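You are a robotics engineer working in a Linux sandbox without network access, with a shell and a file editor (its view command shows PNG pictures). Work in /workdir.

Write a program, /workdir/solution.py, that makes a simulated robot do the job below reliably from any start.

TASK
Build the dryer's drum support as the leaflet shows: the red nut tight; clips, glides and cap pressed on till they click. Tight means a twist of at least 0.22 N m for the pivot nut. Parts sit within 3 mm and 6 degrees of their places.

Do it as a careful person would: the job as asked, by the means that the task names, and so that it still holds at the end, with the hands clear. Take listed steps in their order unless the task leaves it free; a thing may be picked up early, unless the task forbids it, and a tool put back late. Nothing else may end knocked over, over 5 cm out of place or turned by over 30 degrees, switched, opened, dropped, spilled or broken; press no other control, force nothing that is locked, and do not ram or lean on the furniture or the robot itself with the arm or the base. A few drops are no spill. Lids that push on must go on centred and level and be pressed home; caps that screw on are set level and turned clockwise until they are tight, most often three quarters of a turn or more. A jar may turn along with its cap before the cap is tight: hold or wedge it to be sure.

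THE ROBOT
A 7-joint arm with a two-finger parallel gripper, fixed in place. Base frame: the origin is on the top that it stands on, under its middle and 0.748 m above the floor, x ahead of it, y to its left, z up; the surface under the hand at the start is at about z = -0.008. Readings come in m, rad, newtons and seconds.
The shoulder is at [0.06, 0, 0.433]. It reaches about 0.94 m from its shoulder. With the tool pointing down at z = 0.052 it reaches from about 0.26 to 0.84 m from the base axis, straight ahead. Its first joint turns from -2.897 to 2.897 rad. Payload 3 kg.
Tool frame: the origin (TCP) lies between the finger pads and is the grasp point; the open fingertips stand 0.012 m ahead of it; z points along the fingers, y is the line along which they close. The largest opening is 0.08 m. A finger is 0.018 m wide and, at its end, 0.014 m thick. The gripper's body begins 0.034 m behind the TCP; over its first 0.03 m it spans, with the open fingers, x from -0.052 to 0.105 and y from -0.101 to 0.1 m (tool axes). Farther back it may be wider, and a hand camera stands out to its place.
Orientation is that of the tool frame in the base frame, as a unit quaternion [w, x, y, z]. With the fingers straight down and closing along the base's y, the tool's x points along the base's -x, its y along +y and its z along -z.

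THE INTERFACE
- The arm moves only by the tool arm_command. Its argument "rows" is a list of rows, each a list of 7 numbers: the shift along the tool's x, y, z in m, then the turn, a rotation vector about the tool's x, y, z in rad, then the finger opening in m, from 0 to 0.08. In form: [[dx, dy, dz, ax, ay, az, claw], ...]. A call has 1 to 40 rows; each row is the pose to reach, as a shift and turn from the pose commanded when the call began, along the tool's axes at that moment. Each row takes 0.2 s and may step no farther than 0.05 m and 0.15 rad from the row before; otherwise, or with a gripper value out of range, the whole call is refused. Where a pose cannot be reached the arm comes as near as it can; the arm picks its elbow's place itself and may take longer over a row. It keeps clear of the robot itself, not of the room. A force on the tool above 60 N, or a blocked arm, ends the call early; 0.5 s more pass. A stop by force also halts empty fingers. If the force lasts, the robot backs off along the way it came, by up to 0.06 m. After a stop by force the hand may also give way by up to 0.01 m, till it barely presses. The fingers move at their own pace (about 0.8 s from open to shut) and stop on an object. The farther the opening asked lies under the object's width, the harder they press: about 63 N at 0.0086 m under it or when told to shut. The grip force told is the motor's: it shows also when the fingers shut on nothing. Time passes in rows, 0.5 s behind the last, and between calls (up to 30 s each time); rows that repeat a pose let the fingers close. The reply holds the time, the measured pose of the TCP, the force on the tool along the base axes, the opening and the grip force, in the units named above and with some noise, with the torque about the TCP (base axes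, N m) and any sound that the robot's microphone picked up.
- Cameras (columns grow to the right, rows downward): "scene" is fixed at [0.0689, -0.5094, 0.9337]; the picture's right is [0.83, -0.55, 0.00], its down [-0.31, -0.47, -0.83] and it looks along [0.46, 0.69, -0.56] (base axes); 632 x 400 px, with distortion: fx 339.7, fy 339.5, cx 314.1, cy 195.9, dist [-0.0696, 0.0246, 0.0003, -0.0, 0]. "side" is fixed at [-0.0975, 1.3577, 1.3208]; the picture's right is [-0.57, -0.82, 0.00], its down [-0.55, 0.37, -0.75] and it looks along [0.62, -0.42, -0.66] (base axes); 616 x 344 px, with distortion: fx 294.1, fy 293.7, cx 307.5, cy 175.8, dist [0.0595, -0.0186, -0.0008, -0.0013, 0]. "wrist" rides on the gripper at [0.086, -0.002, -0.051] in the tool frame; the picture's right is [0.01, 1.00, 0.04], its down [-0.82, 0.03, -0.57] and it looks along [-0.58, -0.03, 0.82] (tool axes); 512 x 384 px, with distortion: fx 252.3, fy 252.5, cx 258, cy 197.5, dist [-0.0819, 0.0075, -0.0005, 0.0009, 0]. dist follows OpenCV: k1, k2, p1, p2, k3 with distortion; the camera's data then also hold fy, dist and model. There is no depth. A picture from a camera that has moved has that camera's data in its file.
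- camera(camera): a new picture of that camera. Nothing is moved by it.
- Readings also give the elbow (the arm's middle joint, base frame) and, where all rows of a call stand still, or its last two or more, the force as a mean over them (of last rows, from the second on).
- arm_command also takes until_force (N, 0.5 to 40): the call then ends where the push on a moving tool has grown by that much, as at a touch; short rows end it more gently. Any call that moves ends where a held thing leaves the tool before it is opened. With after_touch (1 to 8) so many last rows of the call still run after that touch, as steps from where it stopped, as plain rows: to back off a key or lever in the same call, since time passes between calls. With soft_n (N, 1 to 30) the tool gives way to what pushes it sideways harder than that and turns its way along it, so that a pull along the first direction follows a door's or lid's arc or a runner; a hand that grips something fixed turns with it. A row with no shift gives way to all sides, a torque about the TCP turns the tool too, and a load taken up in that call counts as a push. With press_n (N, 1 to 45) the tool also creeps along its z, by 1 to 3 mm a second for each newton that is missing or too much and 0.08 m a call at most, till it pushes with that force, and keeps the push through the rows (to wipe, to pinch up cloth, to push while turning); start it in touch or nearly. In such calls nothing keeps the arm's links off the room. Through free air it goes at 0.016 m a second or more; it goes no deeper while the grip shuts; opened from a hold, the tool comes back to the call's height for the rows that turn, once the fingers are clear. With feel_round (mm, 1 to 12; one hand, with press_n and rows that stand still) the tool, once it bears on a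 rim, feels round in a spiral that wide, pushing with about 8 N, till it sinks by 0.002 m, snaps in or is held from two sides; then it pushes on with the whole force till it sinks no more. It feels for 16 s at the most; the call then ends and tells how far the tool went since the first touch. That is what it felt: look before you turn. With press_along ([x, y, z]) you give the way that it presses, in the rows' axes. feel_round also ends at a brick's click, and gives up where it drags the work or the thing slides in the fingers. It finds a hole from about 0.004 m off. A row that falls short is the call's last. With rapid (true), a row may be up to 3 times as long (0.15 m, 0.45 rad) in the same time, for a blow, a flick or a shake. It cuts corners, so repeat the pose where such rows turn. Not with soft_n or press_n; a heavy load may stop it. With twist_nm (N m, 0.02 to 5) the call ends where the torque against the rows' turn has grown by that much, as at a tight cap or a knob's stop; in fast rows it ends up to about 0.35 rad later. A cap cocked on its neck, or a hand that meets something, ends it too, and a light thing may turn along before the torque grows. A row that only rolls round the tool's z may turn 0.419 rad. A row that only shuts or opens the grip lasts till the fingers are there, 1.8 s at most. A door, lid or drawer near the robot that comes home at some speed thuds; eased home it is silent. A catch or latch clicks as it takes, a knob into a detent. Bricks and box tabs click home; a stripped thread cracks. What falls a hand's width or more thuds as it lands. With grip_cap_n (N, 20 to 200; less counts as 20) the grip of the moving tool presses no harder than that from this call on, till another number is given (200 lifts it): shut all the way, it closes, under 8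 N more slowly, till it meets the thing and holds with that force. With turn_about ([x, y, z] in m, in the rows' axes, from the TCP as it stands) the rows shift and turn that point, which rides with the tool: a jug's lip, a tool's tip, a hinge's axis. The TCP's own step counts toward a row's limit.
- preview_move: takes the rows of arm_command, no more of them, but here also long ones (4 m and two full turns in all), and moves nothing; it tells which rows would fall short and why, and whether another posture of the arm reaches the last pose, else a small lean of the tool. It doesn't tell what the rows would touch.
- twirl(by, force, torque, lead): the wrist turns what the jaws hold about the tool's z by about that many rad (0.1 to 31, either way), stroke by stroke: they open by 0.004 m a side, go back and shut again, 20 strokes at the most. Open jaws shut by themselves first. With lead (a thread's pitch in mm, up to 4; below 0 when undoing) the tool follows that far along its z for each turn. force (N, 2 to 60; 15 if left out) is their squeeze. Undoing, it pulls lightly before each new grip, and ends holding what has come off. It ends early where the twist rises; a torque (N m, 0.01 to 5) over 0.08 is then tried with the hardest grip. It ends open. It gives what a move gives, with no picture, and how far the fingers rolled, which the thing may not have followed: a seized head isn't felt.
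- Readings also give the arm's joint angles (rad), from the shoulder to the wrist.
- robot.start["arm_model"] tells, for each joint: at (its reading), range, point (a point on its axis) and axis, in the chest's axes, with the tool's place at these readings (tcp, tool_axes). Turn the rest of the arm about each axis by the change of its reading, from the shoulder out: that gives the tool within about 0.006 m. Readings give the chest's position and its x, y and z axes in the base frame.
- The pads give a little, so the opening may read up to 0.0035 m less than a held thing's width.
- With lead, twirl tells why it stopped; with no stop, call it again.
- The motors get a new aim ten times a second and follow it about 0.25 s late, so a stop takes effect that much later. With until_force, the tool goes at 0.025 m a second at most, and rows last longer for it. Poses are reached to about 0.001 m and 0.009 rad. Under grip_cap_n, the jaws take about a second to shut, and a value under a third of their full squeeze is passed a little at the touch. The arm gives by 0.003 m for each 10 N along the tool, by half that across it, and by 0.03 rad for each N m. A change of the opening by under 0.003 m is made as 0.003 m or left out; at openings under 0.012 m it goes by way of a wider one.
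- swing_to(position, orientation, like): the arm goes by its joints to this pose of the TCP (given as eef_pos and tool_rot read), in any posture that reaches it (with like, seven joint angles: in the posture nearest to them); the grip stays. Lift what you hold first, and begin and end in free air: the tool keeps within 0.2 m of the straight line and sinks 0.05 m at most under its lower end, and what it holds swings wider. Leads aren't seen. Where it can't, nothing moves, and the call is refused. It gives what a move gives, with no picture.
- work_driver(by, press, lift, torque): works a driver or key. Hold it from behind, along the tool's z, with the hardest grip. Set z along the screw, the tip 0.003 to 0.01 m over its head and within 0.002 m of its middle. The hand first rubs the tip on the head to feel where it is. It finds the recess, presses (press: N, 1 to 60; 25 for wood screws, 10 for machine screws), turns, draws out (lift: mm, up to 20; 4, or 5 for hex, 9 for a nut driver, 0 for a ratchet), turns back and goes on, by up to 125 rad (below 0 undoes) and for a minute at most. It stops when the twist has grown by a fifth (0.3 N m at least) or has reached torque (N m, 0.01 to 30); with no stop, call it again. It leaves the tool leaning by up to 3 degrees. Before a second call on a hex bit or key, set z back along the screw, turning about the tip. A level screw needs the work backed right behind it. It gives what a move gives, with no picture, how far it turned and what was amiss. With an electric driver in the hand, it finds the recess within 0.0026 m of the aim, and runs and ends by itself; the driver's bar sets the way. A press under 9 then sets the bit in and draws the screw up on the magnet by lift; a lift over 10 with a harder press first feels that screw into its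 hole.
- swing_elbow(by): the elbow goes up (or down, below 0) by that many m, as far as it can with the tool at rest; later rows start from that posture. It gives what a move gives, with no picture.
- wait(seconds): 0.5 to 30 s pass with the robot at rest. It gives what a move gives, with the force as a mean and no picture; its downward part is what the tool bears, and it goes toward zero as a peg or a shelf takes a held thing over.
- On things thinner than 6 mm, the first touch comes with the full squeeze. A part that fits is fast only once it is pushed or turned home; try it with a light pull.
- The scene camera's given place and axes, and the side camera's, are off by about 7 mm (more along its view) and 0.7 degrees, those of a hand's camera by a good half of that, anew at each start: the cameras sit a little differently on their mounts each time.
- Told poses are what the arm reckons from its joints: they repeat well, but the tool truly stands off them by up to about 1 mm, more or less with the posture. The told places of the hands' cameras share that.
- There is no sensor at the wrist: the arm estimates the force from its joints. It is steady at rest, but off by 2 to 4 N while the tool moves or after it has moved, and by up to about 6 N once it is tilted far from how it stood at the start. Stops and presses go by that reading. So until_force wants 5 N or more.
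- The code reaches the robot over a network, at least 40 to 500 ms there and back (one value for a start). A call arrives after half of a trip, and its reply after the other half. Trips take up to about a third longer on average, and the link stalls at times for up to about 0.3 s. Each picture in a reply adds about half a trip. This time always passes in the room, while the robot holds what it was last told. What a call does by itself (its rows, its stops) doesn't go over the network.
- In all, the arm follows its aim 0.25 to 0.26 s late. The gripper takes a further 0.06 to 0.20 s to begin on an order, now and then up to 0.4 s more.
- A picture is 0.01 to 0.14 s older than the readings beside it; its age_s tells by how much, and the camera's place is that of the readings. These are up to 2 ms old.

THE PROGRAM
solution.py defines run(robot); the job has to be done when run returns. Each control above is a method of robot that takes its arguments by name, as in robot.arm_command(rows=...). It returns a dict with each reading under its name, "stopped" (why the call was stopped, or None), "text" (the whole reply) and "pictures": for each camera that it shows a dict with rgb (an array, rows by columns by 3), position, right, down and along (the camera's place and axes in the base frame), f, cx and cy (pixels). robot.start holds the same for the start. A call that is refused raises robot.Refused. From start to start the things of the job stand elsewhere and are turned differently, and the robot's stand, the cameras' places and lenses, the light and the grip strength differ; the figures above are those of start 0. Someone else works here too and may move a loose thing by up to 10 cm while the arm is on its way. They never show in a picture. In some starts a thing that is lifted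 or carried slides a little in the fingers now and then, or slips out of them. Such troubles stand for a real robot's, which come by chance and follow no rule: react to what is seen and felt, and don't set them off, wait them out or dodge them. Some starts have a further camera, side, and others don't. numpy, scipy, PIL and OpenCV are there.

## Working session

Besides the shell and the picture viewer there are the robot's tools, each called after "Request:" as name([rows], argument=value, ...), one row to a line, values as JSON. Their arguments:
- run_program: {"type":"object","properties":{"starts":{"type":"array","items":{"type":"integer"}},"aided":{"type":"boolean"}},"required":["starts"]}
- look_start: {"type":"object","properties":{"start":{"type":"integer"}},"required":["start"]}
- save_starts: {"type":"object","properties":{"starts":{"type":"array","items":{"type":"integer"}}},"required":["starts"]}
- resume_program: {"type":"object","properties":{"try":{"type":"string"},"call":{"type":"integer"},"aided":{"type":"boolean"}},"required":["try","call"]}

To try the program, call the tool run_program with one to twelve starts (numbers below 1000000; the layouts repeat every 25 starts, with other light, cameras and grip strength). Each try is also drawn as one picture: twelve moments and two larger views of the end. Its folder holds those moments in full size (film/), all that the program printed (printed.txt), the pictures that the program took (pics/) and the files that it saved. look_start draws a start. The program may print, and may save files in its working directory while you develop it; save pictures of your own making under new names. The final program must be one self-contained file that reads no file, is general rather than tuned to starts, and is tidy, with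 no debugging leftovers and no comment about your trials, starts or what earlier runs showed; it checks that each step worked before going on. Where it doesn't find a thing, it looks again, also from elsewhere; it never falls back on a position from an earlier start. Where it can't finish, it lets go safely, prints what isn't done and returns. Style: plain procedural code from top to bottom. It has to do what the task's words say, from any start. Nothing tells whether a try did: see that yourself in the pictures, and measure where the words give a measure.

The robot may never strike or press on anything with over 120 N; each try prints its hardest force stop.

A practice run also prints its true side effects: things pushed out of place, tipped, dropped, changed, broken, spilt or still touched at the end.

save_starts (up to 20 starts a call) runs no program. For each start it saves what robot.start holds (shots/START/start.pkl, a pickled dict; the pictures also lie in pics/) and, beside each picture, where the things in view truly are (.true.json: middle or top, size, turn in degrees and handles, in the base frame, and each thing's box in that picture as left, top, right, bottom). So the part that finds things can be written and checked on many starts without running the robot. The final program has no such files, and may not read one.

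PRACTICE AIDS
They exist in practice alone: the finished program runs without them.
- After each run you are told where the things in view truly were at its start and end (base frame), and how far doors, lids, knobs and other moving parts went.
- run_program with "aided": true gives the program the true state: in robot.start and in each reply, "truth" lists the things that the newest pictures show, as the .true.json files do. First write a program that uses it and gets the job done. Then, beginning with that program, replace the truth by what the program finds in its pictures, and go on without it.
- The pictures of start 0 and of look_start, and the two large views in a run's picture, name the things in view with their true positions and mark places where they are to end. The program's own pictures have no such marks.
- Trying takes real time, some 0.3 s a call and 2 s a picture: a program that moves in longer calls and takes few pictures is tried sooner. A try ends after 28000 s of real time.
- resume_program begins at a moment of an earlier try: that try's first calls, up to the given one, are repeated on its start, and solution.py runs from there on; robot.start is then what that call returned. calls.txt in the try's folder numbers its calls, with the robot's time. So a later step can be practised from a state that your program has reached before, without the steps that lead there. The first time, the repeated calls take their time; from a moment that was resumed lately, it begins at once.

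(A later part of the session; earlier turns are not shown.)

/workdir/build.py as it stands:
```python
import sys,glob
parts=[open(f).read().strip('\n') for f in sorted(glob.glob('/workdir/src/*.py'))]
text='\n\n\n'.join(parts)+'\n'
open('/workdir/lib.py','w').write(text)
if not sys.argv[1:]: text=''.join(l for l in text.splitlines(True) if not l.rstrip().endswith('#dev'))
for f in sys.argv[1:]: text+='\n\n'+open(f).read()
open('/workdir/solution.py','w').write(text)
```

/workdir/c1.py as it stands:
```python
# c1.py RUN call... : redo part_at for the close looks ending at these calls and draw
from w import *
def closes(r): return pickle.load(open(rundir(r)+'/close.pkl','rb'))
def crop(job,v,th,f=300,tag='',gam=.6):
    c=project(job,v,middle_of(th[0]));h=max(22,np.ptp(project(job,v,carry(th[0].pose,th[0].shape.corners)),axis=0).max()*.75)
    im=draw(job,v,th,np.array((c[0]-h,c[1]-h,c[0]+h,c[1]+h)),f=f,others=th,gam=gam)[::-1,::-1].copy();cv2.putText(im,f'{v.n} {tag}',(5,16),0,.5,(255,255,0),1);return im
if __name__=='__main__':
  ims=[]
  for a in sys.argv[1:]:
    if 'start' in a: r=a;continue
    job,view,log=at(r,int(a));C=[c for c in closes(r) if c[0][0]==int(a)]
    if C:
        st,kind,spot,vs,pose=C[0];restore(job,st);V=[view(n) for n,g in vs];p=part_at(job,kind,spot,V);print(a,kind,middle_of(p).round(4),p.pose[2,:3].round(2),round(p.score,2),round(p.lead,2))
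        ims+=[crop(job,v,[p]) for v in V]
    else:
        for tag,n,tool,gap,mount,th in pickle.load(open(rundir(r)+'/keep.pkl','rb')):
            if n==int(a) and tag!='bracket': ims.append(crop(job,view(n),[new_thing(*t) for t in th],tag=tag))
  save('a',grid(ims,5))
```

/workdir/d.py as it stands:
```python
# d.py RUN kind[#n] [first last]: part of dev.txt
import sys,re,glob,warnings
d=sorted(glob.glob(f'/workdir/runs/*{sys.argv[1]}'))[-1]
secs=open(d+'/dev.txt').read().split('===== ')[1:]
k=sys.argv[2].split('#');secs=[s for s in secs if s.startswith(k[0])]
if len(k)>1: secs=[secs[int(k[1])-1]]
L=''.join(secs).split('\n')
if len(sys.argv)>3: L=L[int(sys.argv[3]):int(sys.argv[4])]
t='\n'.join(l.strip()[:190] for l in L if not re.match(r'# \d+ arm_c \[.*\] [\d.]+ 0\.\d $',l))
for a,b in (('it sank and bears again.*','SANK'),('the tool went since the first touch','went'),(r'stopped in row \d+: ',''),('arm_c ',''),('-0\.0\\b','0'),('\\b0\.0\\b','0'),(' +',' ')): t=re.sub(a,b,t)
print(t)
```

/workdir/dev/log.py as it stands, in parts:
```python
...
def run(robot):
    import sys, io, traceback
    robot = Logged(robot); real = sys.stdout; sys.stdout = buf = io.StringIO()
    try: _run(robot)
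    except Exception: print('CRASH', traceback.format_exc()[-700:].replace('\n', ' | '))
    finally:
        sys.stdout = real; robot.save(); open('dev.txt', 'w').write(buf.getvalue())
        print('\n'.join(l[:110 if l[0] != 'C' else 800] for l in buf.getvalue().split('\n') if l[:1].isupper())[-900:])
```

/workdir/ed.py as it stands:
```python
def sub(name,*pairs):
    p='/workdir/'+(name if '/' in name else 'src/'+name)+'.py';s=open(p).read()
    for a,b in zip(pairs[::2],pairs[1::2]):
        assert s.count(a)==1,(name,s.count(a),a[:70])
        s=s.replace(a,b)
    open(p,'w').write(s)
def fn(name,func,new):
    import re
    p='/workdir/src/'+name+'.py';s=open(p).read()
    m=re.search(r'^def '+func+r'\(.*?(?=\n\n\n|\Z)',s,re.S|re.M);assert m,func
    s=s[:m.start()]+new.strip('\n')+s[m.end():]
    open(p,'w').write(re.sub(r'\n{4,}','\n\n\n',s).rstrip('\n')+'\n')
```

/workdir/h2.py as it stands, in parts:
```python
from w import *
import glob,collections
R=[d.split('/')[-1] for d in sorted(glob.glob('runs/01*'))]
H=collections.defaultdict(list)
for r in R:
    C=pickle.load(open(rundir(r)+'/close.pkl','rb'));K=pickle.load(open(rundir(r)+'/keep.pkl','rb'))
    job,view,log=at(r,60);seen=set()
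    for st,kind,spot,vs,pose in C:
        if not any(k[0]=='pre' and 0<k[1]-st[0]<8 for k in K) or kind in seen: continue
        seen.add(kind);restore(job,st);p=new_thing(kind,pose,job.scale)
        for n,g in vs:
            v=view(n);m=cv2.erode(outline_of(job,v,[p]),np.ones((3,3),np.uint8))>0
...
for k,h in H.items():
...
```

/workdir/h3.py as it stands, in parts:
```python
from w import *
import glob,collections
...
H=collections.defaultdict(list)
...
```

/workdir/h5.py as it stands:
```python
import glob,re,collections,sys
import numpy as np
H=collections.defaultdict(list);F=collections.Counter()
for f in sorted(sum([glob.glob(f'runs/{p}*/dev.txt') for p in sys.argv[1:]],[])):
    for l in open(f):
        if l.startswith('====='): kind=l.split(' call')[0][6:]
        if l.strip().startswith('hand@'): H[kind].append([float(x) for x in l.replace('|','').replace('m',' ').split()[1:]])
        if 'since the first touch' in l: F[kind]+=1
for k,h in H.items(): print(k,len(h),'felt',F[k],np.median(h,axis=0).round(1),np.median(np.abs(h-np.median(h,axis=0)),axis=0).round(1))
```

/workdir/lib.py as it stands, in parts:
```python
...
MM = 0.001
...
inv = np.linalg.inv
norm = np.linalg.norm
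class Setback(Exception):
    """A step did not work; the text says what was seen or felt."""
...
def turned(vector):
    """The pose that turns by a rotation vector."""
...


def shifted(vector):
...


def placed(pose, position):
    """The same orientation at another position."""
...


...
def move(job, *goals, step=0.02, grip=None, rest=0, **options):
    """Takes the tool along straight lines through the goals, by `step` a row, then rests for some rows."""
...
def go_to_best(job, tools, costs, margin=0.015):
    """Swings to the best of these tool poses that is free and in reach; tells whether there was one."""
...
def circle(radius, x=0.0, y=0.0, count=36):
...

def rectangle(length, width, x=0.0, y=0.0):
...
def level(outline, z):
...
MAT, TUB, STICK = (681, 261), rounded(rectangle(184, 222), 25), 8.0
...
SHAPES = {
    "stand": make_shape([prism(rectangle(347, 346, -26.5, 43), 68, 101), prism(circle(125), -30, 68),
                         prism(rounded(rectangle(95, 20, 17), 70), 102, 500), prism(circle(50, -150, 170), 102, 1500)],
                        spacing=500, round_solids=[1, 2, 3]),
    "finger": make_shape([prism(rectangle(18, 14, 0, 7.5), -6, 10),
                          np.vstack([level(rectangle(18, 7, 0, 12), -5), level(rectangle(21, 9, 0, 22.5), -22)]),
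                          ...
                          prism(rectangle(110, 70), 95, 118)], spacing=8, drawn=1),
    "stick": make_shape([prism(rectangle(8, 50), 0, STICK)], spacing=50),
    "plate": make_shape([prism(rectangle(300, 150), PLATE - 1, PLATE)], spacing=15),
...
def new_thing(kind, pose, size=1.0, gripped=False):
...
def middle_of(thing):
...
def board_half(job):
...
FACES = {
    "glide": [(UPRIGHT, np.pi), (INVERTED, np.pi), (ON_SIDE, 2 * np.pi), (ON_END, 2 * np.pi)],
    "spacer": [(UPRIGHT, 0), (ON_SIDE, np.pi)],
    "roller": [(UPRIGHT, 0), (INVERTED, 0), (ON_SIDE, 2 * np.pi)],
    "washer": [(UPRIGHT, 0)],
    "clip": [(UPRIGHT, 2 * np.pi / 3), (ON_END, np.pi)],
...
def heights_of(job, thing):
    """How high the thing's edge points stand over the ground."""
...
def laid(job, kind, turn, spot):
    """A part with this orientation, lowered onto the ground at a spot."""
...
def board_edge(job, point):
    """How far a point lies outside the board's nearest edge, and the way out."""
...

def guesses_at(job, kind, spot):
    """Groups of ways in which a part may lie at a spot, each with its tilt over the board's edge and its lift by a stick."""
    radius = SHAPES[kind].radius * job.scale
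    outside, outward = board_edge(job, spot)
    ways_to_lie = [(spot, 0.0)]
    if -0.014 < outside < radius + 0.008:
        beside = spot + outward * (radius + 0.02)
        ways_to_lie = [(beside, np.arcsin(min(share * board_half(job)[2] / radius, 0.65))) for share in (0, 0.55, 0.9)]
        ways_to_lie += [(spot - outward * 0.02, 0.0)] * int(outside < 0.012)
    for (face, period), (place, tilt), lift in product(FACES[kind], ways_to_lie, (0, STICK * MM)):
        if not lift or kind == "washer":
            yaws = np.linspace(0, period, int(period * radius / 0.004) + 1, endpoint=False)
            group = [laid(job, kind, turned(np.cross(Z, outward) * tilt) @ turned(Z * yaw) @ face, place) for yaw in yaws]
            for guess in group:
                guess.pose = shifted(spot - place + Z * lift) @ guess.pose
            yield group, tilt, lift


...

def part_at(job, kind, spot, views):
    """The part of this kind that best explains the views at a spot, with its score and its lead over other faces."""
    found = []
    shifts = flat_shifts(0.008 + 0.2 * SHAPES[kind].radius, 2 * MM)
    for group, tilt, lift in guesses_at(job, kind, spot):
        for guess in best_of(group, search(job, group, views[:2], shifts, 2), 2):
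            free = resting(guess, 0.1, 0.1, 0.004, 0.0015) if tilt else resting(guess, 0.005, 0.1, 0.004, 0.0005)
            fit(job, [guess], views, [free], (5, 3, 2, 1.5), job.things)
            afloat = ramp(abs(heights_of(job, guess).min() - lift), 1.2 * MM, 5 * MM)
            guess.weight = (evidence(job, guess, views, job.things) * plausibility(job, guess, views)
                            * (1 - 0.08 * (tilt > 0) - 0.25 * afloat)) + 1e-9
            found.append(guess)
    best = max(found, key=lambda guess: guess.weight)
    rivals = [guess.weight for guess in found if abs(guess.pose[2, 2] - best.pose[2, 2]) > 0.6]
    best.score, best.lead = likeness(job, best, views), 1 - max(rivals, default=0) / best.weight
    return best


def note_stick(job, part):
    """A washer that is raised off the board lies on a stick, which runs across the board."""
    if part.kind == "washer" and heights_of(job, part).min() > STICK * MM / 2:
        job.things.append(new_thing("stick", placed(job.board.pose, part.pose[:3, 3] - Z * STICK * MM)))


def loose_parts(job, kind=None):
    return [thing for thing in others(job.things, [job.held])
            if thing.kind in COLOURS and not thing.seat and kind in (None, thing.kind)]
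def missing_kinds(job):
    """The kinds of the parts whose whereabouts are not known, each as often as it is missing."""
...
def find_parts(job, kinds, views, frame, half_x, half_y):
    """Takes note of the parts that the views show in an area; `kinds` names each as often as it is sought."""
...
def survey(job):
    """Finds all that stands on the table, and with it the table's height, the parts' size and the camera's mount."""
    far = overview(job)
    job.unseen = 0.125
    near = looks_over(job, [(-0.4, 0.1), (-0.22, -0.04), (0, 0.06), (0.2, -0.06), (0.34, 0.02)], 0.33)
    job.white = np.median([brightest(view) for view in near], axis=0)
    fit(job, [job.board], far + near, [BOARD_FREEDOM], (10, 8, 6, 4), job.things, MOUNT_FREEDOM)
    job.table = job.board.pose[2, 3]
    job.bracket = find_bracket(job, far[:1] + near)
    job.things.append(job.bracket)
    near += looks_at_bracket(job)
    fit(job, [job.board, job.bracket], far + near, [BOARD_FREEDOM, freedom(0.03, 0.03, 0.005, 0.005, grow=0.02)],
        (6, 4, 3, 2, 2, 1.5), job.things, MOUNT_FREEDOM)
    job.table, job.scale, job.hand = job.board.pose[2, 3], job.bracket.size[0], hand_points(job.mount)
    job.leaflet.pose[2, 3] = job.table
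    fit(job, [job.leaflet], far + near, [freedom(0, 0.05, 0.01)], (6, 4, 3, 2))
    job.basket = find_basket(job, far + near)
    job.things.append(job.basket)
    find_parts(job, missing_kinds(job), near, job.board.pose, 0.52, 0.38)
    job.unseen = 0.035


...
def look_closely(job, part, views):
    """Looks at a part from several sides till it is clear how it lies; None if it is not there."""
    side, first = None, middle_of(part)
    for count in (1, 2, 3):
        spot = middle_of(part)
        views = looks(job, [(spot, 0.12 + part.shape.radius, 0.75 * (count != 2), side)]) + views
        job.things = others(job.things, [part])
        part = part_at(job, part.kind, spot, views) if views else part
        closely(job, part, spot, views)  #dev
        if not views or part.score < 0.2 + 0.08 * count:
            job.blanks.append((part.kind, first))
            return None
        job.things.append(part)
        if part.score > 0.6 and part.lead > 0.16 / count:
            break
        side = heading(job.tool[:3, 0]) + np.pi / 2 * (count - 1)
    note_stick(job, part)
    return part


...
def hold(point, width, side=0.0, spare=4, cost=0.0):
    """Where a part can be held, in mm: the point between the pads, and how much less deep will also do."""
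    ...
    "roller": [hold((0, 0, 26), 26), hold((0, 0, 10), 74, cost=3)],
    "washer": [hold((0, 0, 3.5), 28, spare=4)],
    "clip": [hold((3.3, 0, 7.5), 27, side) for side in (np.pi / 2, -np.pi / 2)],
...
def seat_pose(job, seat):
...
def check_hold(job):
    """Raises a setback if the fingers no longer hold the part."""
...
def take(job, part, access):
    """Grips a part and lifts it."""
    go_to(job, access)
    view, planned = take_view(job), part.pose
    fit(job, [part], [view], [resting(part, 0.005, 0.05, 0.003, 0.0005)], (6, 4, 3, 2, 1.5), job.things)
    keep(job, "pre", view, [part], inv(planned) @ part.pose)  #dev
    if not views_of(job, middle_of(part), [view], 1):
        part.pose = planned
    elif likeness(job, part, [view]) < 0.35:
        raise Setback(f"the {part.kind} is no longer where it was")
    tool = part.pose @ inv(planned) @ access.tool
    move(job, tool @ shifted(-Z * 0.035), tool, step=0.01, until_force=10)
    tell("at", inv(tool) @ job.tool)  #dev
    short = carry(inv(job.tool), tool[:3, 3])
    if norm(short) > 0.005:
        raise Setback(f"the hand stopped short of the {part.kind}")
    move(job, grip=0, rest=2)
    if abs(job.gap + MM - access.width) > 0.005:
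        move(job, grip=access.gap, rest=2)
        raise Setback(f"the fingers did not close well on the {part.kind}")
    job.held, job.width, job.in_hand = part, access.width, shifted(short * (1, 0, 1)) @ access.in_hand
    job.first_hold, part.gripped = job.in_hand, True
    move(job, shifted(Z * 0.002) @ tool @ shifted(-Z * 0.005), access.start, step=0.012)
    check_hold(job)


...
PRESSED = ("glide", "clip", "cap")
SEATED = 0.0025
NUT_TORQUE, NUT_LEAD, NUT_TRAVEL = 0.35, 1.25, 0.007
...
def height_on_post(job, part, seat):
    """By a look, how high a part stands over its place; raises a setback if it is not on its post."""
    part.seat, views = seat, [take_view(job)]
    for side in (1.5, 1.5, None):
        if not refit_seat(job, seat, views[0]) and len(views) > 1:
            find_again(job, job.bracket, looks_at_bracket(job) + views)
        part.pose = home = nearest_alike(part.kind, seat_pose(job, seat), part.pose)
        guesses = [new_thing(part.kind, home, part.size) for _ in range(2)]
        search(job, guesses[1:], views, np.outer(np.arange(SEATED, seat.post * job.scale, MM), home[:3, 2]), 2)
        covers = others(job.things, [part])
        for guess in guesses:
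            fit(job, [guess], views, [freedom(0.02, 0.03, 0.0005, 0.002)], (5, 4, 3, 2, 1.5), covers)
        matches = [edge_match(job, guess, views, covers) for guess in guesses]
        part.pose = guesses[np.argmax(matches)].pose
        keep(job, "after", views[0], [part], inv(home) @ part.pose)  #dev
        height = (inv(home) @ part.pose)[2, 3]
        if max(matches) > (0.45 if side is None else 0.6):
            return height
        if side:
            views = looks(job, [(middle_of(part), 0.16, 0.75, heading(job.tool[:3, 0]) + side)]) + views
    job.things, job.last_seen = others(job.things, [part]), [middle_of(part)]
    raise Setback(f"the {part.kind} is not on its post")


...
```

```bash
cd /workdir && python3 - <<'E'
from ed import *
sub('58_survey','part.score < 0.2 + 0.08 * count','part.score < 0.18 + 0.1 * count')
E
python3 build.py dev/log.py
```

```text
(no output)
```

Request:
run_program(starts=[133,134,135,136,137,138])

```text
start 133: the program ran to its end; ended at 752 s after 316 calls; force stops 0; side effects: none; picture: runs/012_start133/film.png
truly, at the start (base frame, m): drum support bracket middle [0.399, 0.466, 0.032], turned -6.0 degrees; idler arm middle [0.396, 0.18, 0.01], turned 172.0 degrees; idler pulley middle [0.241, 0.248, 0.01], turned -60.0 degrees; brass spacer middle [0.709, 0.241, 0.006], turned 177.0 degrees; drum roller middle [0.517, 0.238, 0.014], turned -158.0 degrees; fiber washer middle [0.721, 0.376, 0.009], turned 1.0 degrees; brass spacer middle [0.667, 0.184, -0.004], turned 171.0 degrees; drum roller middle [0.63, 0.407, 0.014], turned -122.0 degrees; fiber washer middle [0.726, 0.433, 0.009], turned 171.0 degrees; pivot nut middle [0.293, 0.3, 0.008], turned -68.0 degrees; axle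 cap middle [0.208, 0.525, -0.002], turned 157.0 degrees; triangle clip middle [0.054, 0.369, 0.004], turned -105.0 degrees; drum glide middle [0.076, 0.506, -0.001], turned 18.0 degrees; triangle clip middle [0.139, 0.322, 0.004], turned 21.0 degrees; drum glide middle [0.128, 0.391, 0.009], turned -22.0 degrees; green work board middle [0.402, 0.344, -0.001], turned 179.0 degrees
truly, at the end (base frame, m): drum support bracket middle [0.4, 0.468, 0.032], turned -6.0 degrees; idler arm middle [0.399, 0.428, 0.032], turned -6.0 degrees; idler pulley middle [0.444, 0.424, 0.032], turned -81.0 degrees; brass spacer middle [0.304, 0.506, 0.016], turned -113.0 degrees; drum roller middle [0.503, 0.487, 0.037], turned -163.0 degrees; fiber washer middle [0.504, 0.487, 0.052], turned 56.0 degrees; brass spacer middle [0.503, 0.486, 0.017], turned -64.0 degrees; drum roller middle [0.304, 0.507, 0.036], turned -111.0 degrees; fiber washer middle [0.304, 0.507, 0.052], turned -179.0 degrees; pivot nut middle [0.354, 0.432, 0.029], turned -108.0 degrees; axle cap middle [0.444, 0.424, 0.05], turned 153.0 degrees; triangle clip middle [0.505, 0.486, 0.059], turned -126.0 degrees; drum glide middle [0.432, 0.512, 0.019], turned -6.0 degrees; triangle clip middle [0.304, 0.51, 0.058], turned -6.0 degrees; drum glide middle [0.379, 0.518, 0.019], turned -6.0 degrees; green work board middle [0.403, 0.344, -0.001], turned 179.0 degrees
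The drum support is built.

start 134: the program ran to its end; ended at 567 s after 259 calls; force stops 1, the hardest at 60 N; side effects: none; picture: runs/012_start134/film.png
truly, at the start (base frame, m): drum support bracket middle [0.397, 0.241, 0.039], turned -81.0 degrees; idler arm middle [0.253, 0.448, 0.027], turned -102.0 degrees; idler pulley middle [0.511, 0.525, 0.019], turned 78.0 degrees; brass spacer middle [0.104, 0.391, 0.014], turned -36.0 degrees; drum roller middle [0.194, 0.365, 0.022], turned -46.0 degrees; fiber washer middle [0.085, 0.29, 0.017], turned -16.0 degrees; brass spacer middle [0.026, 0.427, 0.014], turned -120.0 degrees; drum roller middle [0.217, 0.198, 0.019], turned 23.0 degrees; fiber washer middle [0.1, 0.229, 0.017], turned 173.0 degrees; pivot nut middle [0.602, 0.449, 0.016], turned -118.0 degrees; axle cap middle [0.708, 0.284, 0.006], turned -145.0 degrees; triangle clip middle [0.626, 0.564, 0.012], turned -13.0 degrees; drum glide middle [0.588, 0.403, 0.017], turned 10.0 degrees; triangle clip middle [0.716, 0.475, 0.012], turned 101.0 degrees; drum glide middle [0.659, 0.292, 0.007], turned -119.0 degrees; orange t-shirt middle [-0.122, 0.398, 0.034], its own corners (two of the hem, then the upper outer ends) [[-0.046, 0.42, 0.004], [-0.115, 0.396, 0.004], [-0.192, 0.483, 0.003], [-0.052, 0.336, 0.003]], the middle of its top edge [-0.209, 0.402, 0.007], 20% lying open
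truly, at the end (base frame, m): drum support bracket middle [0.398, 0.239, 0.039], turned -82.0 degrees; idler arm middle [0.254, 0.448, 0.027], turned -103.0 degrees; idler pulley middle [0.511, 0.525, 0.019], turned 78.0 degrees; brass spacer middle [0.412, 0.345, 0.029], turned -77.0 degrees; drum roller middle [0.442, 0.142, 0.04], turned -142.0 degrees; fiber washer middle [0.413, 0.344, 0.066], turned -105.0 degrees; brass spacer middle [0.442, 0.143, 0.019], turned -112.0 degrees; drum roller middle [0.413, 0.344, 0.05], turned 148.0 degrees; fiber washer middle [0.045, 0.303, 0.009], turned 16.0 degrees; pivot nut middle [0.603, 0.449, 0.016], turned -118.0 degrees; axle cap middle [0.708, 0.284, 0.006], turned -145.0 degrees; triangle clip middle [0.626, 0.564, 0.012], turned -13.0 degrees; drum glide middle [0.443, 0.274, 0.029], turned 98.0 degrees; drum glide middle [0.451, 0.22, 0.026], turned -81.0 degrees; orange t-shirt middle [-0.122, 0.398, 0.034], its own corners (two of the hem, then the upper outer ends) [[-0.046, 0.42, 0.004], [-0.115, 0.396, 0.004], [-0.192, 0.483, 0.003], [-0.052, 0.336, 0.003]], the middle of its top edge [-0.209, 0.402, 0.007], 20% lying open; wash basin middle [-0.121, 0.408, 0.028], turned 103.0 degrees
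Setback: a swing was stopped: the held thing left the tool; the commanded pose is now the measured one.
Setback: the washer has slipped out of the fingers.
Setback: the washer has slipped out of the fingers.
Setback: the fingers did not close well on the washer.
Setback: there is no room to take the washer.
Setback: there is no room to take the washer.
Setback: there is no room to take the washer.
Setback: there is no room to take the washer.
Setback: there is no room to take the washer.
Setback: there is no room to take the washer.
Setback: there is no room to take the washer.
Setback: there is no room to take the washer.
Setback: there is no room to take the washer.
Not done: washer, clip, clip, idler arm, nut, pulley, cap

start 135: the program ran to its end; ended at 745 s after 355 calls; force stops 0; side effects: none; picture: runs/012_start135/film.png
truly, at the start (base frame, m): drum support bracket middle [0.472, 0.145, 0.042], turned -14.0 degrees; idler arm middle [0.581, 0.276, 0.027], turned 31.0 degrees; idler pulley middle [0.694, 0.257, 0.018], turned -55.0 degrees; brass spacer middle [0.18, 0.369, 0.014], turned 16.0 degrees; drum roller middle [0.288, 0.329, 0.022], turned -14.0 degrees; fiber washer middle [0.174, 0.217, 0.017], turned 146.0 degrees; brass spacer middle [0.211, 0.236, 0.014], turned 129.0 degrees; drum roller middle [0.249, 0.175, 0.022], turned -152.0 degrees; fiber washer middle [0.167, 0.147, 0.017], turned 2.0 degrees; pivot nut middle [0.671, 0.157, 0.016], turned 119.0 degrees; axle cap middle [0.758, 0.084, 0.015], turned 24.0 degrees; triangle clip middle [0.854, 0.13, 0.002], turned -89.0 degrees; drum glide middle [0.786, -0.045, 0.007], turned 60.0 degrees; triangle clip middle [0.843, 0.183, 0.009], turned 79.0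 degrees; drum glide middle [0.804, 0.072, 0.016], turned -90.0 degrees; green work board middle [0.485, 0.189, 0.007], turned -11.0 degrees
truly, at the end (base frame, m): drum support bracket middle [0.472, 0.145, 0.042], turned -14.0 degrees; idler arm middle [0.465, 0.104, 0.041], turned -14.0 degrees; idler pulley middle [0.511, 0.093, 0.04], turned -99.0 degrees; drum roller middle [0.58, 0.149, 0.048], turned -89.0 degrees; fiber washer middle [0.379, 0.2, 0.064], turned 161.0 degrees; drum roller middle [0.379, 0.199, 0.048], turned -151.0 degrees; fiber washer middle [0.581, 0.149, 0.064], turned -8.0 degrees; pivot nut middle [0.419, 0.116, 0.038], turned -117.0 degrees; axle cap middle [0.511, 0.093, 0.059], turned -20.0 degrees; triangle clip middle [0.577, 0.148, 0.071], turned 106.0 degrees; drum glide middle [0.511, 0.186, 0.03], turned -14.0 degrees; triangle clip middle [0.38, 0.202, 0.071], turned -12.0 degrees; drum glide middle [0.458, 0.2, 0.03], turned -14.0 degrees; green work board middle [0.486, 0.189, 0.007], turned -11.0 degrees; drum support leaflet middle [0.586, 0.492, 0.131], turned -3.0 degrees
The drum support is built.

start 136: the program ran to its end; ended at 175 s after 92 calls; force stops 0; side effects: none; picture: runs/012_start136/film.png
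truly, at the start (base frame, m): drum support bracket middle [0.539, 0.03, 0.034], turned -19.0 degrees; idler arm middle [0.538, 0.19, 0.02], turned 171.0 degrees; idler pulley middle [0.666, 0.145, 0.012], turned 19.0 degrees; brass spacer middle [0.301, 0.136, 0.007], turned 148.0 degrees; drum roller middle [0.366, 0.253, 0.015], turned 152.0 degrees; fiber washer middle [0.226, 0.121, 0.01], turned 164.0 degrees; brass spacer middle [0.306, 0.266, 0.007], turned -158.0 degrees; drum roller middle [0.296, -0.024, 0.012], turned 131.0 degrees; fiber washer middle [0.213, 0.056, 0.01], turned 151.0 degrees; pivot nut middle [0.754, 0.015, 0.009], turned -104.0 degrees; axle cap middle [0.716, -0.147, 0.0], turned -7.0 degrees; triangle clip middle [0.851, -0.016, 0.006], turned 38.0 degrees; drum glide middle [0.853, -0.075, 0.01], turned -102.0 degrees; triangle clip middle [0.787, 0.091, 0.006], turned -38.0 degrees; drum glide middle [0.783, -0.171, 0.0], turned -98.0 degrees; green work board middle [0.538, 0.082, 0.0], turned -14.0 degrees
truly, at the end (base frame, m): drum support bracket middle [0.539, 0.03, 0.034], turned -19.0 degrees; idler arm middle [0.539, 0.19, 0.02], turned 171.0 degrees; idler pulley middle [0.667, 0.145, 0.012], turned 19.0 degrees; brass spacer middle [0.301, 0.136, 0.007], turned 148.0 degrees; drum roller middle [0.366, 0.253, 0.015], turned 152.0 degrees; fiber washer middle [0.226, 0.121, 0.01], turned 164.0 degrees; brass spacer middle [0.306, 0.266, 0.007], turned -158.0 degrees; drum roller middle [0.296, -0.024, 0.012], turned 130.0 degrees; fiber washer middle [0.214, 0.056, 0.01], turned 151.0 degrees; pivot nut middle [0.755, 0.015, 0.009], turned -104.0 degrees; axle cap middle [0.716, -0.147, 0.0], turned -7.0 degrees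; triangle clip middle [0.852, -0.016, 0.006], turned 38.0 degrees; drum glide middle [0.579, 0.065, 0.023], turned 161.0 degrees; triangle clip middle [0.787, 0.091, 0.006], turned -38.0 degrees; drum glide middle [0.53, 0.082, 0.023], turned -19.0 degrees; green work board middle [0.539, 0.082, 0.0], turned -14.0 degrees
Not done: glide, spacer, spacer, roller, roller, washer, washer, clip, clip, idler arm, nut, pulley, cap

start 137: the program ran to its end; ended at 675 s after 342 calls; force stops 0; side effects: none; picture: runs/012_start137/film.png
truly, at the start (base frame, m): drum support bracket middle [0.392, 0.548, 0.043], turned -73.0 degrees; idler arm middle [0.445, 0.299, 0.029], turned 62.0 degrees; idler pulley middle [0.238, 0.28, 0.019], turned 87.0 degrees; brass spacer middle [0.661, 0.435, 0.014], turned 78.0 degrees; drum roller middle [0.645, 0.34, 0.023], turned 36.0 degrees; fiber washer middle [0.688, 0.513, 0.017], turned -172.0 degrees; brass spacer middle [0.745, 0.432, 0.014], turned 81.0 degrees; drum roller middle [0.577, 0.481, 0.023], turned 171.0 degrees; fiber washer middle [0.666, 0.58, 0.017], turned -163.0 degrees; pivot nut middle [0.181, 0.529, 0.007], turned 46.0 degrees; axle cap middle [0.124, 0.542, 0.006], turned 83.0 degrees; triangle clip middle [0.022, 0.321, 0.002], turned -118.0 degrees; drum glide middle [0.067, 0.373, 0.017], turned 125.0 degrees; triangle clip middle [0.145, 0.309, 0.012], turned -26.0 degrees; drum glide middle [0.03, 0.451, 0.017], turned 107.0 degrees; green work board middle [0.389, 0.406, 0.006], turned -166.0 degrees
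truly, at the end (base frame, m): drum support bracket middle [0.393, 0.552, 0.043], turned -73.0 degrees; idler arm middle [0.352, 0.536, 0.042], turned -73.0 degrees; idler pulley middle [0.366, 0.487, 0.043], turned 59.0 degrees; brass spacer middle [0.39, 0.67, 0.021], turned 87.0 degrees; drum roller middle [0.457, 0.455, 0.054], turned 38.0 degrees; fiber washer middle [0.39, 0.671, 0.061], turned -154.0 degrees; drum roller middle [0.391, 0.67, 0.043], turned 175.0 degrees; fiber washer middle [0.457, 0.456, 0.072], turned 26.0 degrees; pivot nut middle [0.336, 0.585, 0.035], turned 20.0 degrees; axle cap middle [0.367, 0.488, 0.064], turned 40.0 degrees; triangle clip middle [0.457, 0.453, 0.079], turned 170.0 degrees; drum glide middle [0.436, 0.596, 0.028], turned 107.0 degrees; triangle clip middle [0.393, 0.672, 0.068], turned -72.0 degrees; drum glide middle [0.454, 0.539, 0.031], turned 107.0 degrees; green work board middle [0.39, 0.407, 0.006], turned -166.0 degrees; drum support leaflet middle [0.508, 0.114, 0.13], turned -168.0 degrees
Setback: the roller has slipped out of the fingers.
The drum support is built.

start 138: the program ran to its end; ended at 1008 s after 338 calls; force stops 0; side effects: none; picture: runs/012_start138/film.png
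truly, at the start (base frame, m): drum support bracket middle [0.544, 0.294, 0.037], turned 88.0 degrees; idler arm middle [0.588, 0.064, 0.024], turned 168.0 degrees; idler pulley middle [0.444, 0.058, 0.014], turned -93.0 degrees; brass spacer middle [0.76, 0.104, 0.009], turned -175.0 degrees; drum roller middle [0.693, 0.113, 0.018], turned -70.0 degrees; fiber washer middle [0.79, 0.19, 0.012], turned -19.0 degrees; brass spacer middle [0.823, 0.078, 0.009], turned 14.0 degrees; drum roller middle [0.724, 0.279, 0.018], turned 178.0 degrees; fiber washer middle [0.798, 0.258, 0.012], turned 166.0 degrees; pivot nut middle [0.437, 0.295, 0.012], turned 47.0 degrees; axle cap middle [0.257, 0.363, 0.002], turned 153.0 degrees; triangle clip middle [0.219, 0.124, 0.008], turned -49.0 degrees; drum glide middle [0.201, 0.336, 0.009], turned 146.0 degrees; triangle clip middle [0.176, 0.073, 0.008], turned -135.0 degrees; drum glide middle [0.166, 0.226, 0.012], turned 119.0 degrees; drum support leaflet middle [0.431, -0.148, 0.126], turned -179.0 degrees
truly, at the end (base frame, m): drum support bracket middle [0.544, 0.295, 0.037], turned 86.0 degrees; idler arm middle [0.587, 0.295, 0.036], turned 85.0 degrees; idler pulley middle [0.592, 0.344, 0.034], turned -83.0 degrees; drum roller middle [0.521, 0.405, 0.041], turned -57.0 degrees; fiber washer middle [0.521, 0.405, 0.058], turned 51.0 degrees; brass spacer middle [0.522, 0.404, 0.02], turned 65.0 degrees; drum roller middle [0.506, 0.191, 0.045], turned 174.0 degrees; fiber washer middle [0.505, 0.192, 0.062], turned 138.0 degrees; pivot nut middle [0.583, 0.246, 0.033], turned 11.0 degrees; axle cap middle [0.591, 0.344, 0.054], turned 103.0 degrees; triangle clip middle [0.502, 0.191, 0.068], turned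 86.0 degrees; drum glide middle [0.491, 0.271, 0.025], turned 86.0 degrees; triangle clip middle [0.523, 0.408, 0.065], turned -34.0 degrees; drum glide middle [0.495, 0.328, 0.024], turned -94.0 degrees; green work board middle [0.481, 0.178, 0.002], turned 177.0 degrees
The drum support is built.
```

```bash
cd /workdir && python3 -W ignore d.py 012_start136 'glide#2'; python3 -W ignore d.py 012_start134 'washer#2' 0 24; python3 -W ignore d.py 012_start134 'washer#1' 0 14; grep -B6 -m1 -A3 "stops so far" runs/012_start134/dev.txt | cut -c1-220
```

```text
glide call 49 cpu 23
close@53 2 [852. -75. 9.] [-0. 0. 1.] 0.7 0.31
plan 25 0 0 [-5. -0. 6.] room 15 0 0.5
pre@56 -0.2 -0.4 0.3 | -0.1 0 0.8 m0.67
at -0.1 0.8 0.1 | 0.2 -0.1 0.4
# 58 [-0.3, -0.2, -0.6] 0.0288 62.1
hand@63 0.2 0 0.1 | -0.3 -1.3 0.2 m0.72
bracket@63 0.6 0.3 -0.5 | 0 0.1 0.1 m0.79
# 65 7 [-1.3, -1.7, -0.1] 0.0288 62.4 TOUCH
off -0.3 -0.5 1.8 | 0.4 0 0.1
# 66 25 [-11.3, -4.6, 25.0] 0.0288 62.1
# 67 2 [-2.3, -2.5, 2.1] 0.0288 62.3
bracket@70 0.1 0.3 0 | -0.1 0 0 m0.83
after@70 -0.2 0 2.9 | 0 -0.4 -0.6 m0.68
# 71 [0.1, 0.2, -2.2] 0 47.3
# 73 7 [0, 0.2, 0.6] 0 47.6 TOUCH
# 74 25 [-8.5, -2.2, 26.4] 0 47.0
# 75 45 [-16.7, -3.0, 47.3] 0 47.8 heard: snap
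# 76 2 [-0.1, 0.3, 2.6] 0 47.6
bracket@78 0.3 -0.3 0.7 | -0.1 0 0 m0.82
after@78 0.3 0.1 2.5 | -1.1 0.4 -1.0 m0.64
# 80 7 [0.2, -0.9, 1.5] 0 46.5 TOUCH
# 81 25 [-9.5, -2.4, 24.6] 0 47.8
# 82 2 [0.1, -1.0, 2.0] 0 47.1
bracket@84 0.1 -0.2 -0.1 | 0 0 0 m0.81
after@84 0.2 0.1 2.6 | -1.1 0.3 -0.7 m0.62
# 86 7 [0.3, 0.1, 1.6] 0 47.2 TOUCH
# 87 25 [-9.7, -1.2, 24.8] 0 47.4
# 88 2 [-0.2, 0, 2.0] 0 47.6
bracket@90 0.3 0.2 0.3 | 0 0 0 m0.82
after@90 0.2 0.1 2.6 | -1.0 0.2 -1.0 m0.61
Not done: glide, spacer, spacer, roller, roller, washer, washer, clip, clip, idler arm, nut, pulley, cap

washer call 193 cpu 46
gone [] missing ['washer'] @ 195
gone [] missing ['washer'] @ 198
close@200 2 [ 97. 280. 16.] [-0. -0. 1.] 0.52 1.0
close@202 3 [ 96. 280. 16.] [-0. -0. 1.] 0.54 1.0
close@204 4 [ 96. 280. 16.] [-0. -0. 1.] 0.52 1.0
plan -5 0 0 [ 1. -0. 6.] room 11 0.4 0.1
pre@207 -0.3 0.5 0 | 0 0 0.1 m0.43
at -0.2 0.4 -1.1 | 0 -0.3 -0.1
# 209 [-2.0, 0.4, -0.3] 0.0191 0.2 stops so far: 1, the hardest at 60 N | the force on the tool passed its limit at 60 N (the readings are from after the stop); the c
# 210 [-1.2, 0.6, -0.7] 0.0433 0 stops so far: 1, the hardest at 60 N
Setback: the fingers did not close well on the washer.
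# 211 [-1.3, 0.7, -0.8] 0.0433 0.1 stops so far: 1, the hardest at 60 N
# 212 25 [-1.4, -0.2, -1.1] 0.0433 0.1 stops so far: 1, the hardest at 60 N
gone ['washer'] missing ['washer'] @ 214
close@216 2 [ 46. 303. 9.] [0. 0. 1.] 0.93 1.0
Setback: there is no room to take the washer.
# 217 [-0.4, 1.3, -0.9] 0.0433 0.1 stops so far: 1, the hardest at 60 N
close@221 2 [ 46. 303. 9.] [0. 0. 1.] 0.94 1.0
Setback: there is no room to take the washer.
# 222 [-1.1, 0.2, 0] 0.0433 0.1 stops so far: 1, the hardest at 60 N
close@226 2 [ 46. 303. 9.] [0. 0. 1.] 0.94 1.0
Setback: there is no room to take the washer.
washer call 140 cpu 38
close@144 2 [101. 230. 17.] [-0. 0. 1.] 0.91 1.0
plan 30 0 0 [-5. 0. 7.] room 7 0.6 0.2
pre@148 -0.6 0.2 0 | 0 0 0 m0.82
at -0.4 0 -0.5 | -0.4 -0.3 0.2
# 150 [-0.6, 2.1, -0.1] 0.0257 37.9
# 152 swing [-3.0, 0.4, 0] 0 26.5 stopped: the held thing left the tool; the commanded pose is now the measured one
Setback: a swing was stopped: the held thing left the tool; the commanded pose is now the measured one.
Setback: the washer has slipped out of the fingers.
gone [] missing ['washer'] @ 156
close@158 2 [254. 347. 9.] [0. 0. 1.] 0.93 1.0
plan 0 0 0 [ 0. -0. 10.] room 15 1.2 0.1
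   close@202 3 [ 96. 280.  16.] [-0. -0.  1.] 0.54 1.0
   close@204 4 [ 96. 280.  16.] [-0. -0.  1.] 0.52 1.0
   plan -5 0 0 [ 1. -0.  6.] room 11 0.4 0.1
# 205 arm_c [-0.8, -0.1, -0.1] 0.0433 0.1 
   pre@207 -0.3 0.5 0.0 | -0.0 0.0 0.1 m0.43
   at -0.2 0.4 -1.1 | 0.0 -0.3 -0.1
# 209 arm_c [-2.0, 0.4, -0.3] 0.0191 0.2 stops so far: 1, the hardest at 60 N | stopped in row 1: the force on the tool passed its limit at 60 N (the readings are from after the stop); the commanded pose is now the measu
# 210 arm_c [-1.2, 0.6, -0.7] 0.0433 0.0 stops so far: 1, the hardest at 60 N
Setback: the fingers did not close well on the washer.
# 211 arm_c [-1.3, 0.7, -0.8] 0.0433 0.1 stops so far: 1, the hardest at 60 N
```

```bash
cd /workdir && python3 -W ignore d.py 012_start134 'washer#1' 14 40 | cut -c1-130; python3 -W ignore c1.py 012_start134 204 207; cp v/a.png v/b.png; python3 -W ignore w.py 012_start134 142 195 214
```

```text
pre@161 -0.1 -0.2 0.1 | 0 0 0 m0.92
at 0.1 -0.5 0.2 | -0.2 0.1 0
# 163 [-1.2, -0.3, 1.2] 0.0254 38.1
hand@166 0 0.2 -0.1 | 0.1 -0.3 0 m0.82
bracket@166 -0.9 -0.6 0.3 | 0 0.1 -0.1 m0.75
# 168 7 [-4.6, 6.5, 3.2] 0.0027 38.1 the held thing left the tool; the commanded pose is now the measured one
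Setback: the washer has slipped out of the fingers.
moved? bracket 0.34
again bracket@174 2.8 1.6 -0.3 | -0.2 -0.1 -0.6 m0.75
gone [] missing ['washer'] @ 174
gone [] missing ['washer'] @ 176
close@178 2 [ 85. 290. 17.] [ 0. -0. 1.] 0.9 1.0
plan -10 0 0 [ 2. -0. 6.] room 5 1.1 0
pre@181 1.2 -0.2 0.1 | -0.1 0 0 m0.66
at -0.9 -0.5 0.5 | 0 -0.3 -0.1
# 183 [-0.4, 2.5, 0.3] 0.0261 38.1
slid? 1.41
hand@187 -0.3 0.7 0 | 3.2 2.0 -0.6 m0.62
bracket@187 0.2 -0.2 -0.1 | 0.5 0 0.1 m0.78
# 188 [-1.4, -0.2, 0.9] 0.0242 38.1
# 189 7 [-3.5, 0.6, 4.0] 0.0242 38.5 TOUCH
off 0.1 -0.3 4.2 | 0.1 -0.1 -0.3
# 190 10 4 [-1.7, 2.0, 7.9] 0.0242 38.0 went: [-0.0011, 0.0011, -0.0025]
off 0.4 1.2 1.4 | -1.6 0.3 -0.3
204 washer [0.0962 0.2798 0.0162] [-0. -0.  1.] 0.52 1.0
012_start134; 142; [0.1504 0.3155 0.24  ]; table; -0.0024
012_start134; 195; [0.4838 0.3624 0.2387]; table; -0.0024
012_start134; 214; [0.1092 0.321  0.2574]; table; -0.0024
```

View /workdir/v/b.png

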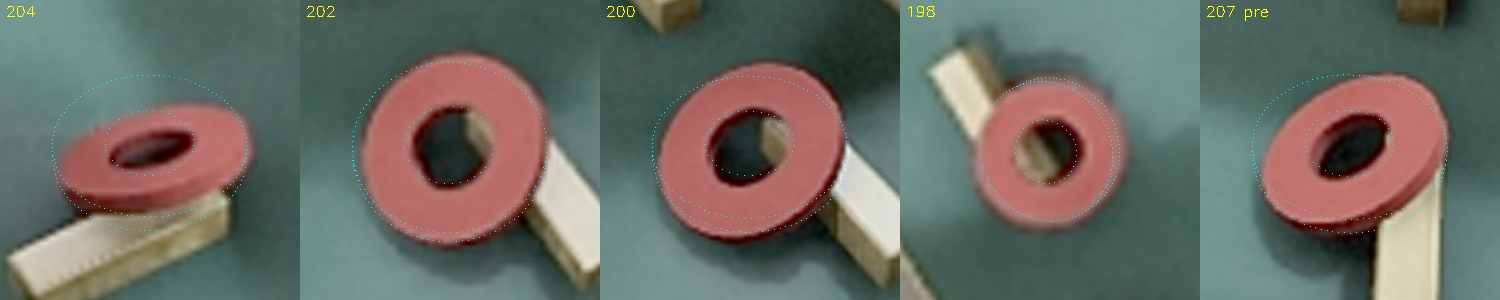

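View /workdir/v/a.png

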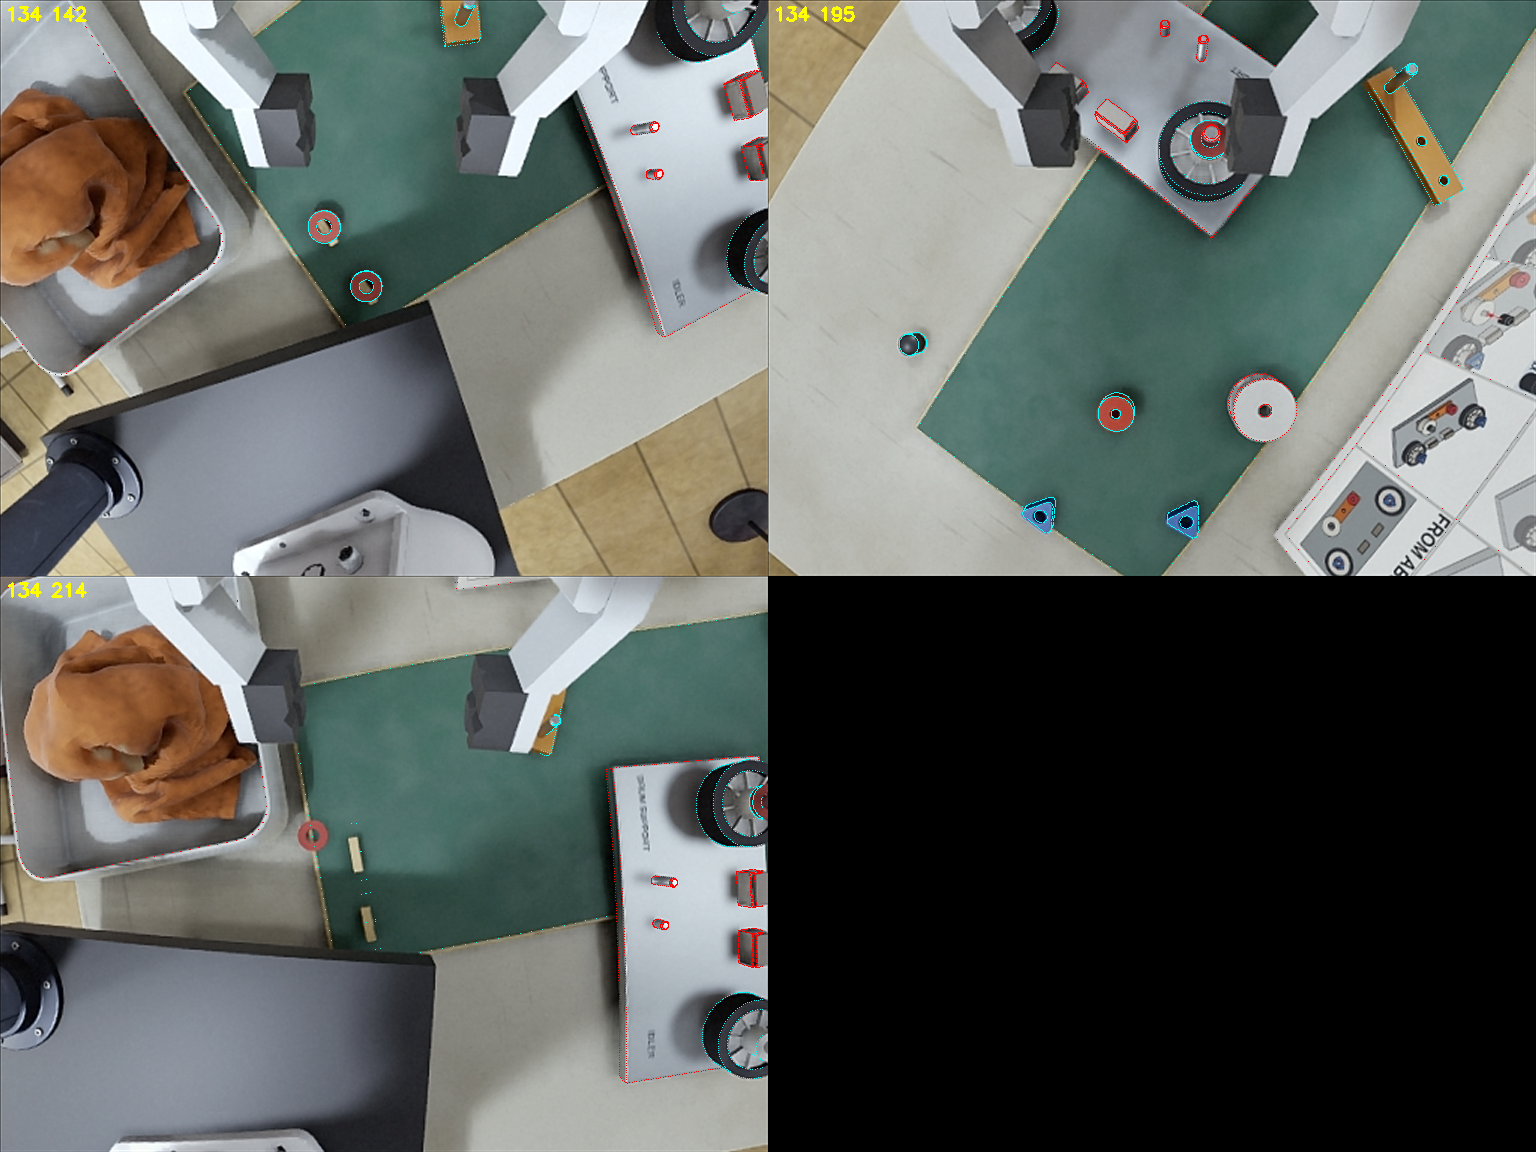

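```bash
cd /workdir && python3 - <<'E'
from ed import *
sub('75_mount','SEATED = 0.0025','SEATED = 0.0045','np.arange(SEATED, seat.post * job.scale, MM)','np.arange(3 * MM, seat.post * job.scale, MM)')
fn('55_parts','guesses_at','''
def guesses_at(job, kind, spot, leaning):
    """Groups of ways in which a part may lie at a spot, each with its tilt and its lift by a stick.

    A part may be tilted over the board's edge or, if `leaning`, in any direction.
    """
    radius = SHAPES[kind].radius * job.scale
    outside, outward = board_edge(job, spot)
    ways_to_lie = [(spot, 0.0, outward)]
    if -0.014 < outside < radius + 0.008:
        ways_to_lie = [(spot + outward * (radius + 0.02), np.arcsin(min(share * board_half(job)[2] / radius, 0.65)), outward)
                       for share in (0, 0.55, 0.9)]
        ways_to_lie += [(spot - outward * 0.02, 0.0, outward)] * int(outside < 0.012)
    if leaning:
        ways_to_lie += [(spot, 0.35, downhill) for downhill in level(circle(1, count=6), 0)]
    for (face, period), (place, tilt, downhill), lift in product(FACES[kind], ways_to_lie, (0, STICK * MM)):
        if not lift or kind == "washer" and not tilt:
            yaws = np.linspace(0, period, int(period * radius / 0.004) + 1, endpoint=False)
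            group = [laid(job, kind, turned(np.cross(Z, downhill) * tilt) @ turned(Z * yaw) @ face, place) for yaw in yaws]
            for guess in group:
                guess.pose = shifted(spot - place + Z * lift) @ guess.pose
            yield group, tilt, lift
''')
sub('55_parts','def part_at(job, kind, spot, views):','def part_at(job, kind, spot, views, leaning=False):','in guesses_at(job, kind, spot):','in guesses_at(job, kind, spot, leaning):')
fn('55_parts','note_stick','''
def note_stick(job, part):
    """A washer that is raised off the board lies on a stick, which runs across the board."""
    if part.kind == "washer" and heights_of(job, part).min() > STICK * MM / 2:
        stick = new_thing("stick", placed(job.board.pose, part.pose[:3, 3] - Z * STICK * MM))
        if all(norm(middle_of(thing) - middle_of(stick)) > 0.025 for thing in job.things if thing.kind == "stick"):
            job.things.append(stick)
''')
sub('31_models','rectangle(8, 50), 0, STICK','rectangle(8, 42), 0, STICK')
sub('58_survey','''    find_parts(job, missing_kinds(job), near, job.board.pose, 0.52, 0.38)
''','''    for part in find_parts(job, missing_kinds(job), near, job.board.pose, 0.52, 0.38):
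        note_stick(job, part)
''','part_at(job, part.kind, spot, views) if','part_at(job, part.kind, spot, views, count > 1) if','if part.score > 0.6 and part.lead','if part.score > (0.6 if count > 1 or part.kind == "glide" else 0.72) and part.lead')
sub('60_plan','hold((0, 0, 3.5), 28, spare=4)','hold((0, 0, 3.8), 28)')
sub('70_handle','''    tool = part.pose @ inv(planned) @ access.tool
''','''    # A part that hardly rises from the ground is taken with the fingertips on the ground, and held lightly.
    thin = heights_of(job, part).max() < 0.006
    tool = shifted(-Z * 0.003 * thin) @ part.pose @ inv(planned) @ access.tool
''','''    if norm(short) > 0.005:''','''    if norm(short) > 0.005 + 0.002 * thin:''','''    move(job, grip=0, rest=2)
''','''    move(job, grip=0, rest=2, grip_cap_n=20)
''','''    move(job, shifted(Z * 0.002) @ tool @ shifted(-Z * 0.005), access.start, step=0.012)
''','''    move(job, job.tool, shifted(Z * 0.002) @ job.tool @ shifted(-Z * 0.005), access.start, step=0.012,
         grip_cap_n=20 if thin else 200)
''')
E
cat > dev/drop.py <<'E'
import random
_setin = set_in; DROPPED = []
def set_in(job, seat):
    if not any(s is seat for s in DROPPED):
        DROPPED.append(seat); random.seed(int(job.tool[0, 3] * 1e6))
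        goal = seat_pose(job, seat)[:3, 3]; here = job.tool[:3, 3]
        p = here + (goal - here) * random.uniform(.15, .55); p[2] = job.table + random.uniform(.09, .14)
        if go_to_best(job, [placed(turned(Z * a) @ job.tool, p) for a in np.arange(12) * np.pi / 6], np.zeros(12)):
            move(job, grip=job.gap + .012, rest=2); move(job, grip=0, rest=2); print('   DROP', p.round(3))
            try: check_hold(job)
            except Setback: raise Setback('test')
    _setin(job, seat)
E
sed -i "s/if l\[:1\].isupper())/if l[:1].isupper() and l != 'Setback: test.')/" dev/log.py
python3 build.py dev/log.py dev/drop.py; sed -i 's/p=part_at(job,kind,spot,V);print/p=part_at(job,kind,spot,V,len(V)>2);print/' c1.py; python3 -W ignore c1.py 012_start134 202 204 216
```

```text
202 washer [0.0956 0.2791 0.015 ] [-0.41 -0.09  0.91] 0.85 1.0
204 washer [0.0955 0.2791 0.015 ] [-0.42 -0.09  0.9 ] 0.87 1.0
216 washer [0.0456 0.3027 0.0091] [0. 0. 1.] 0.93 1.0
```

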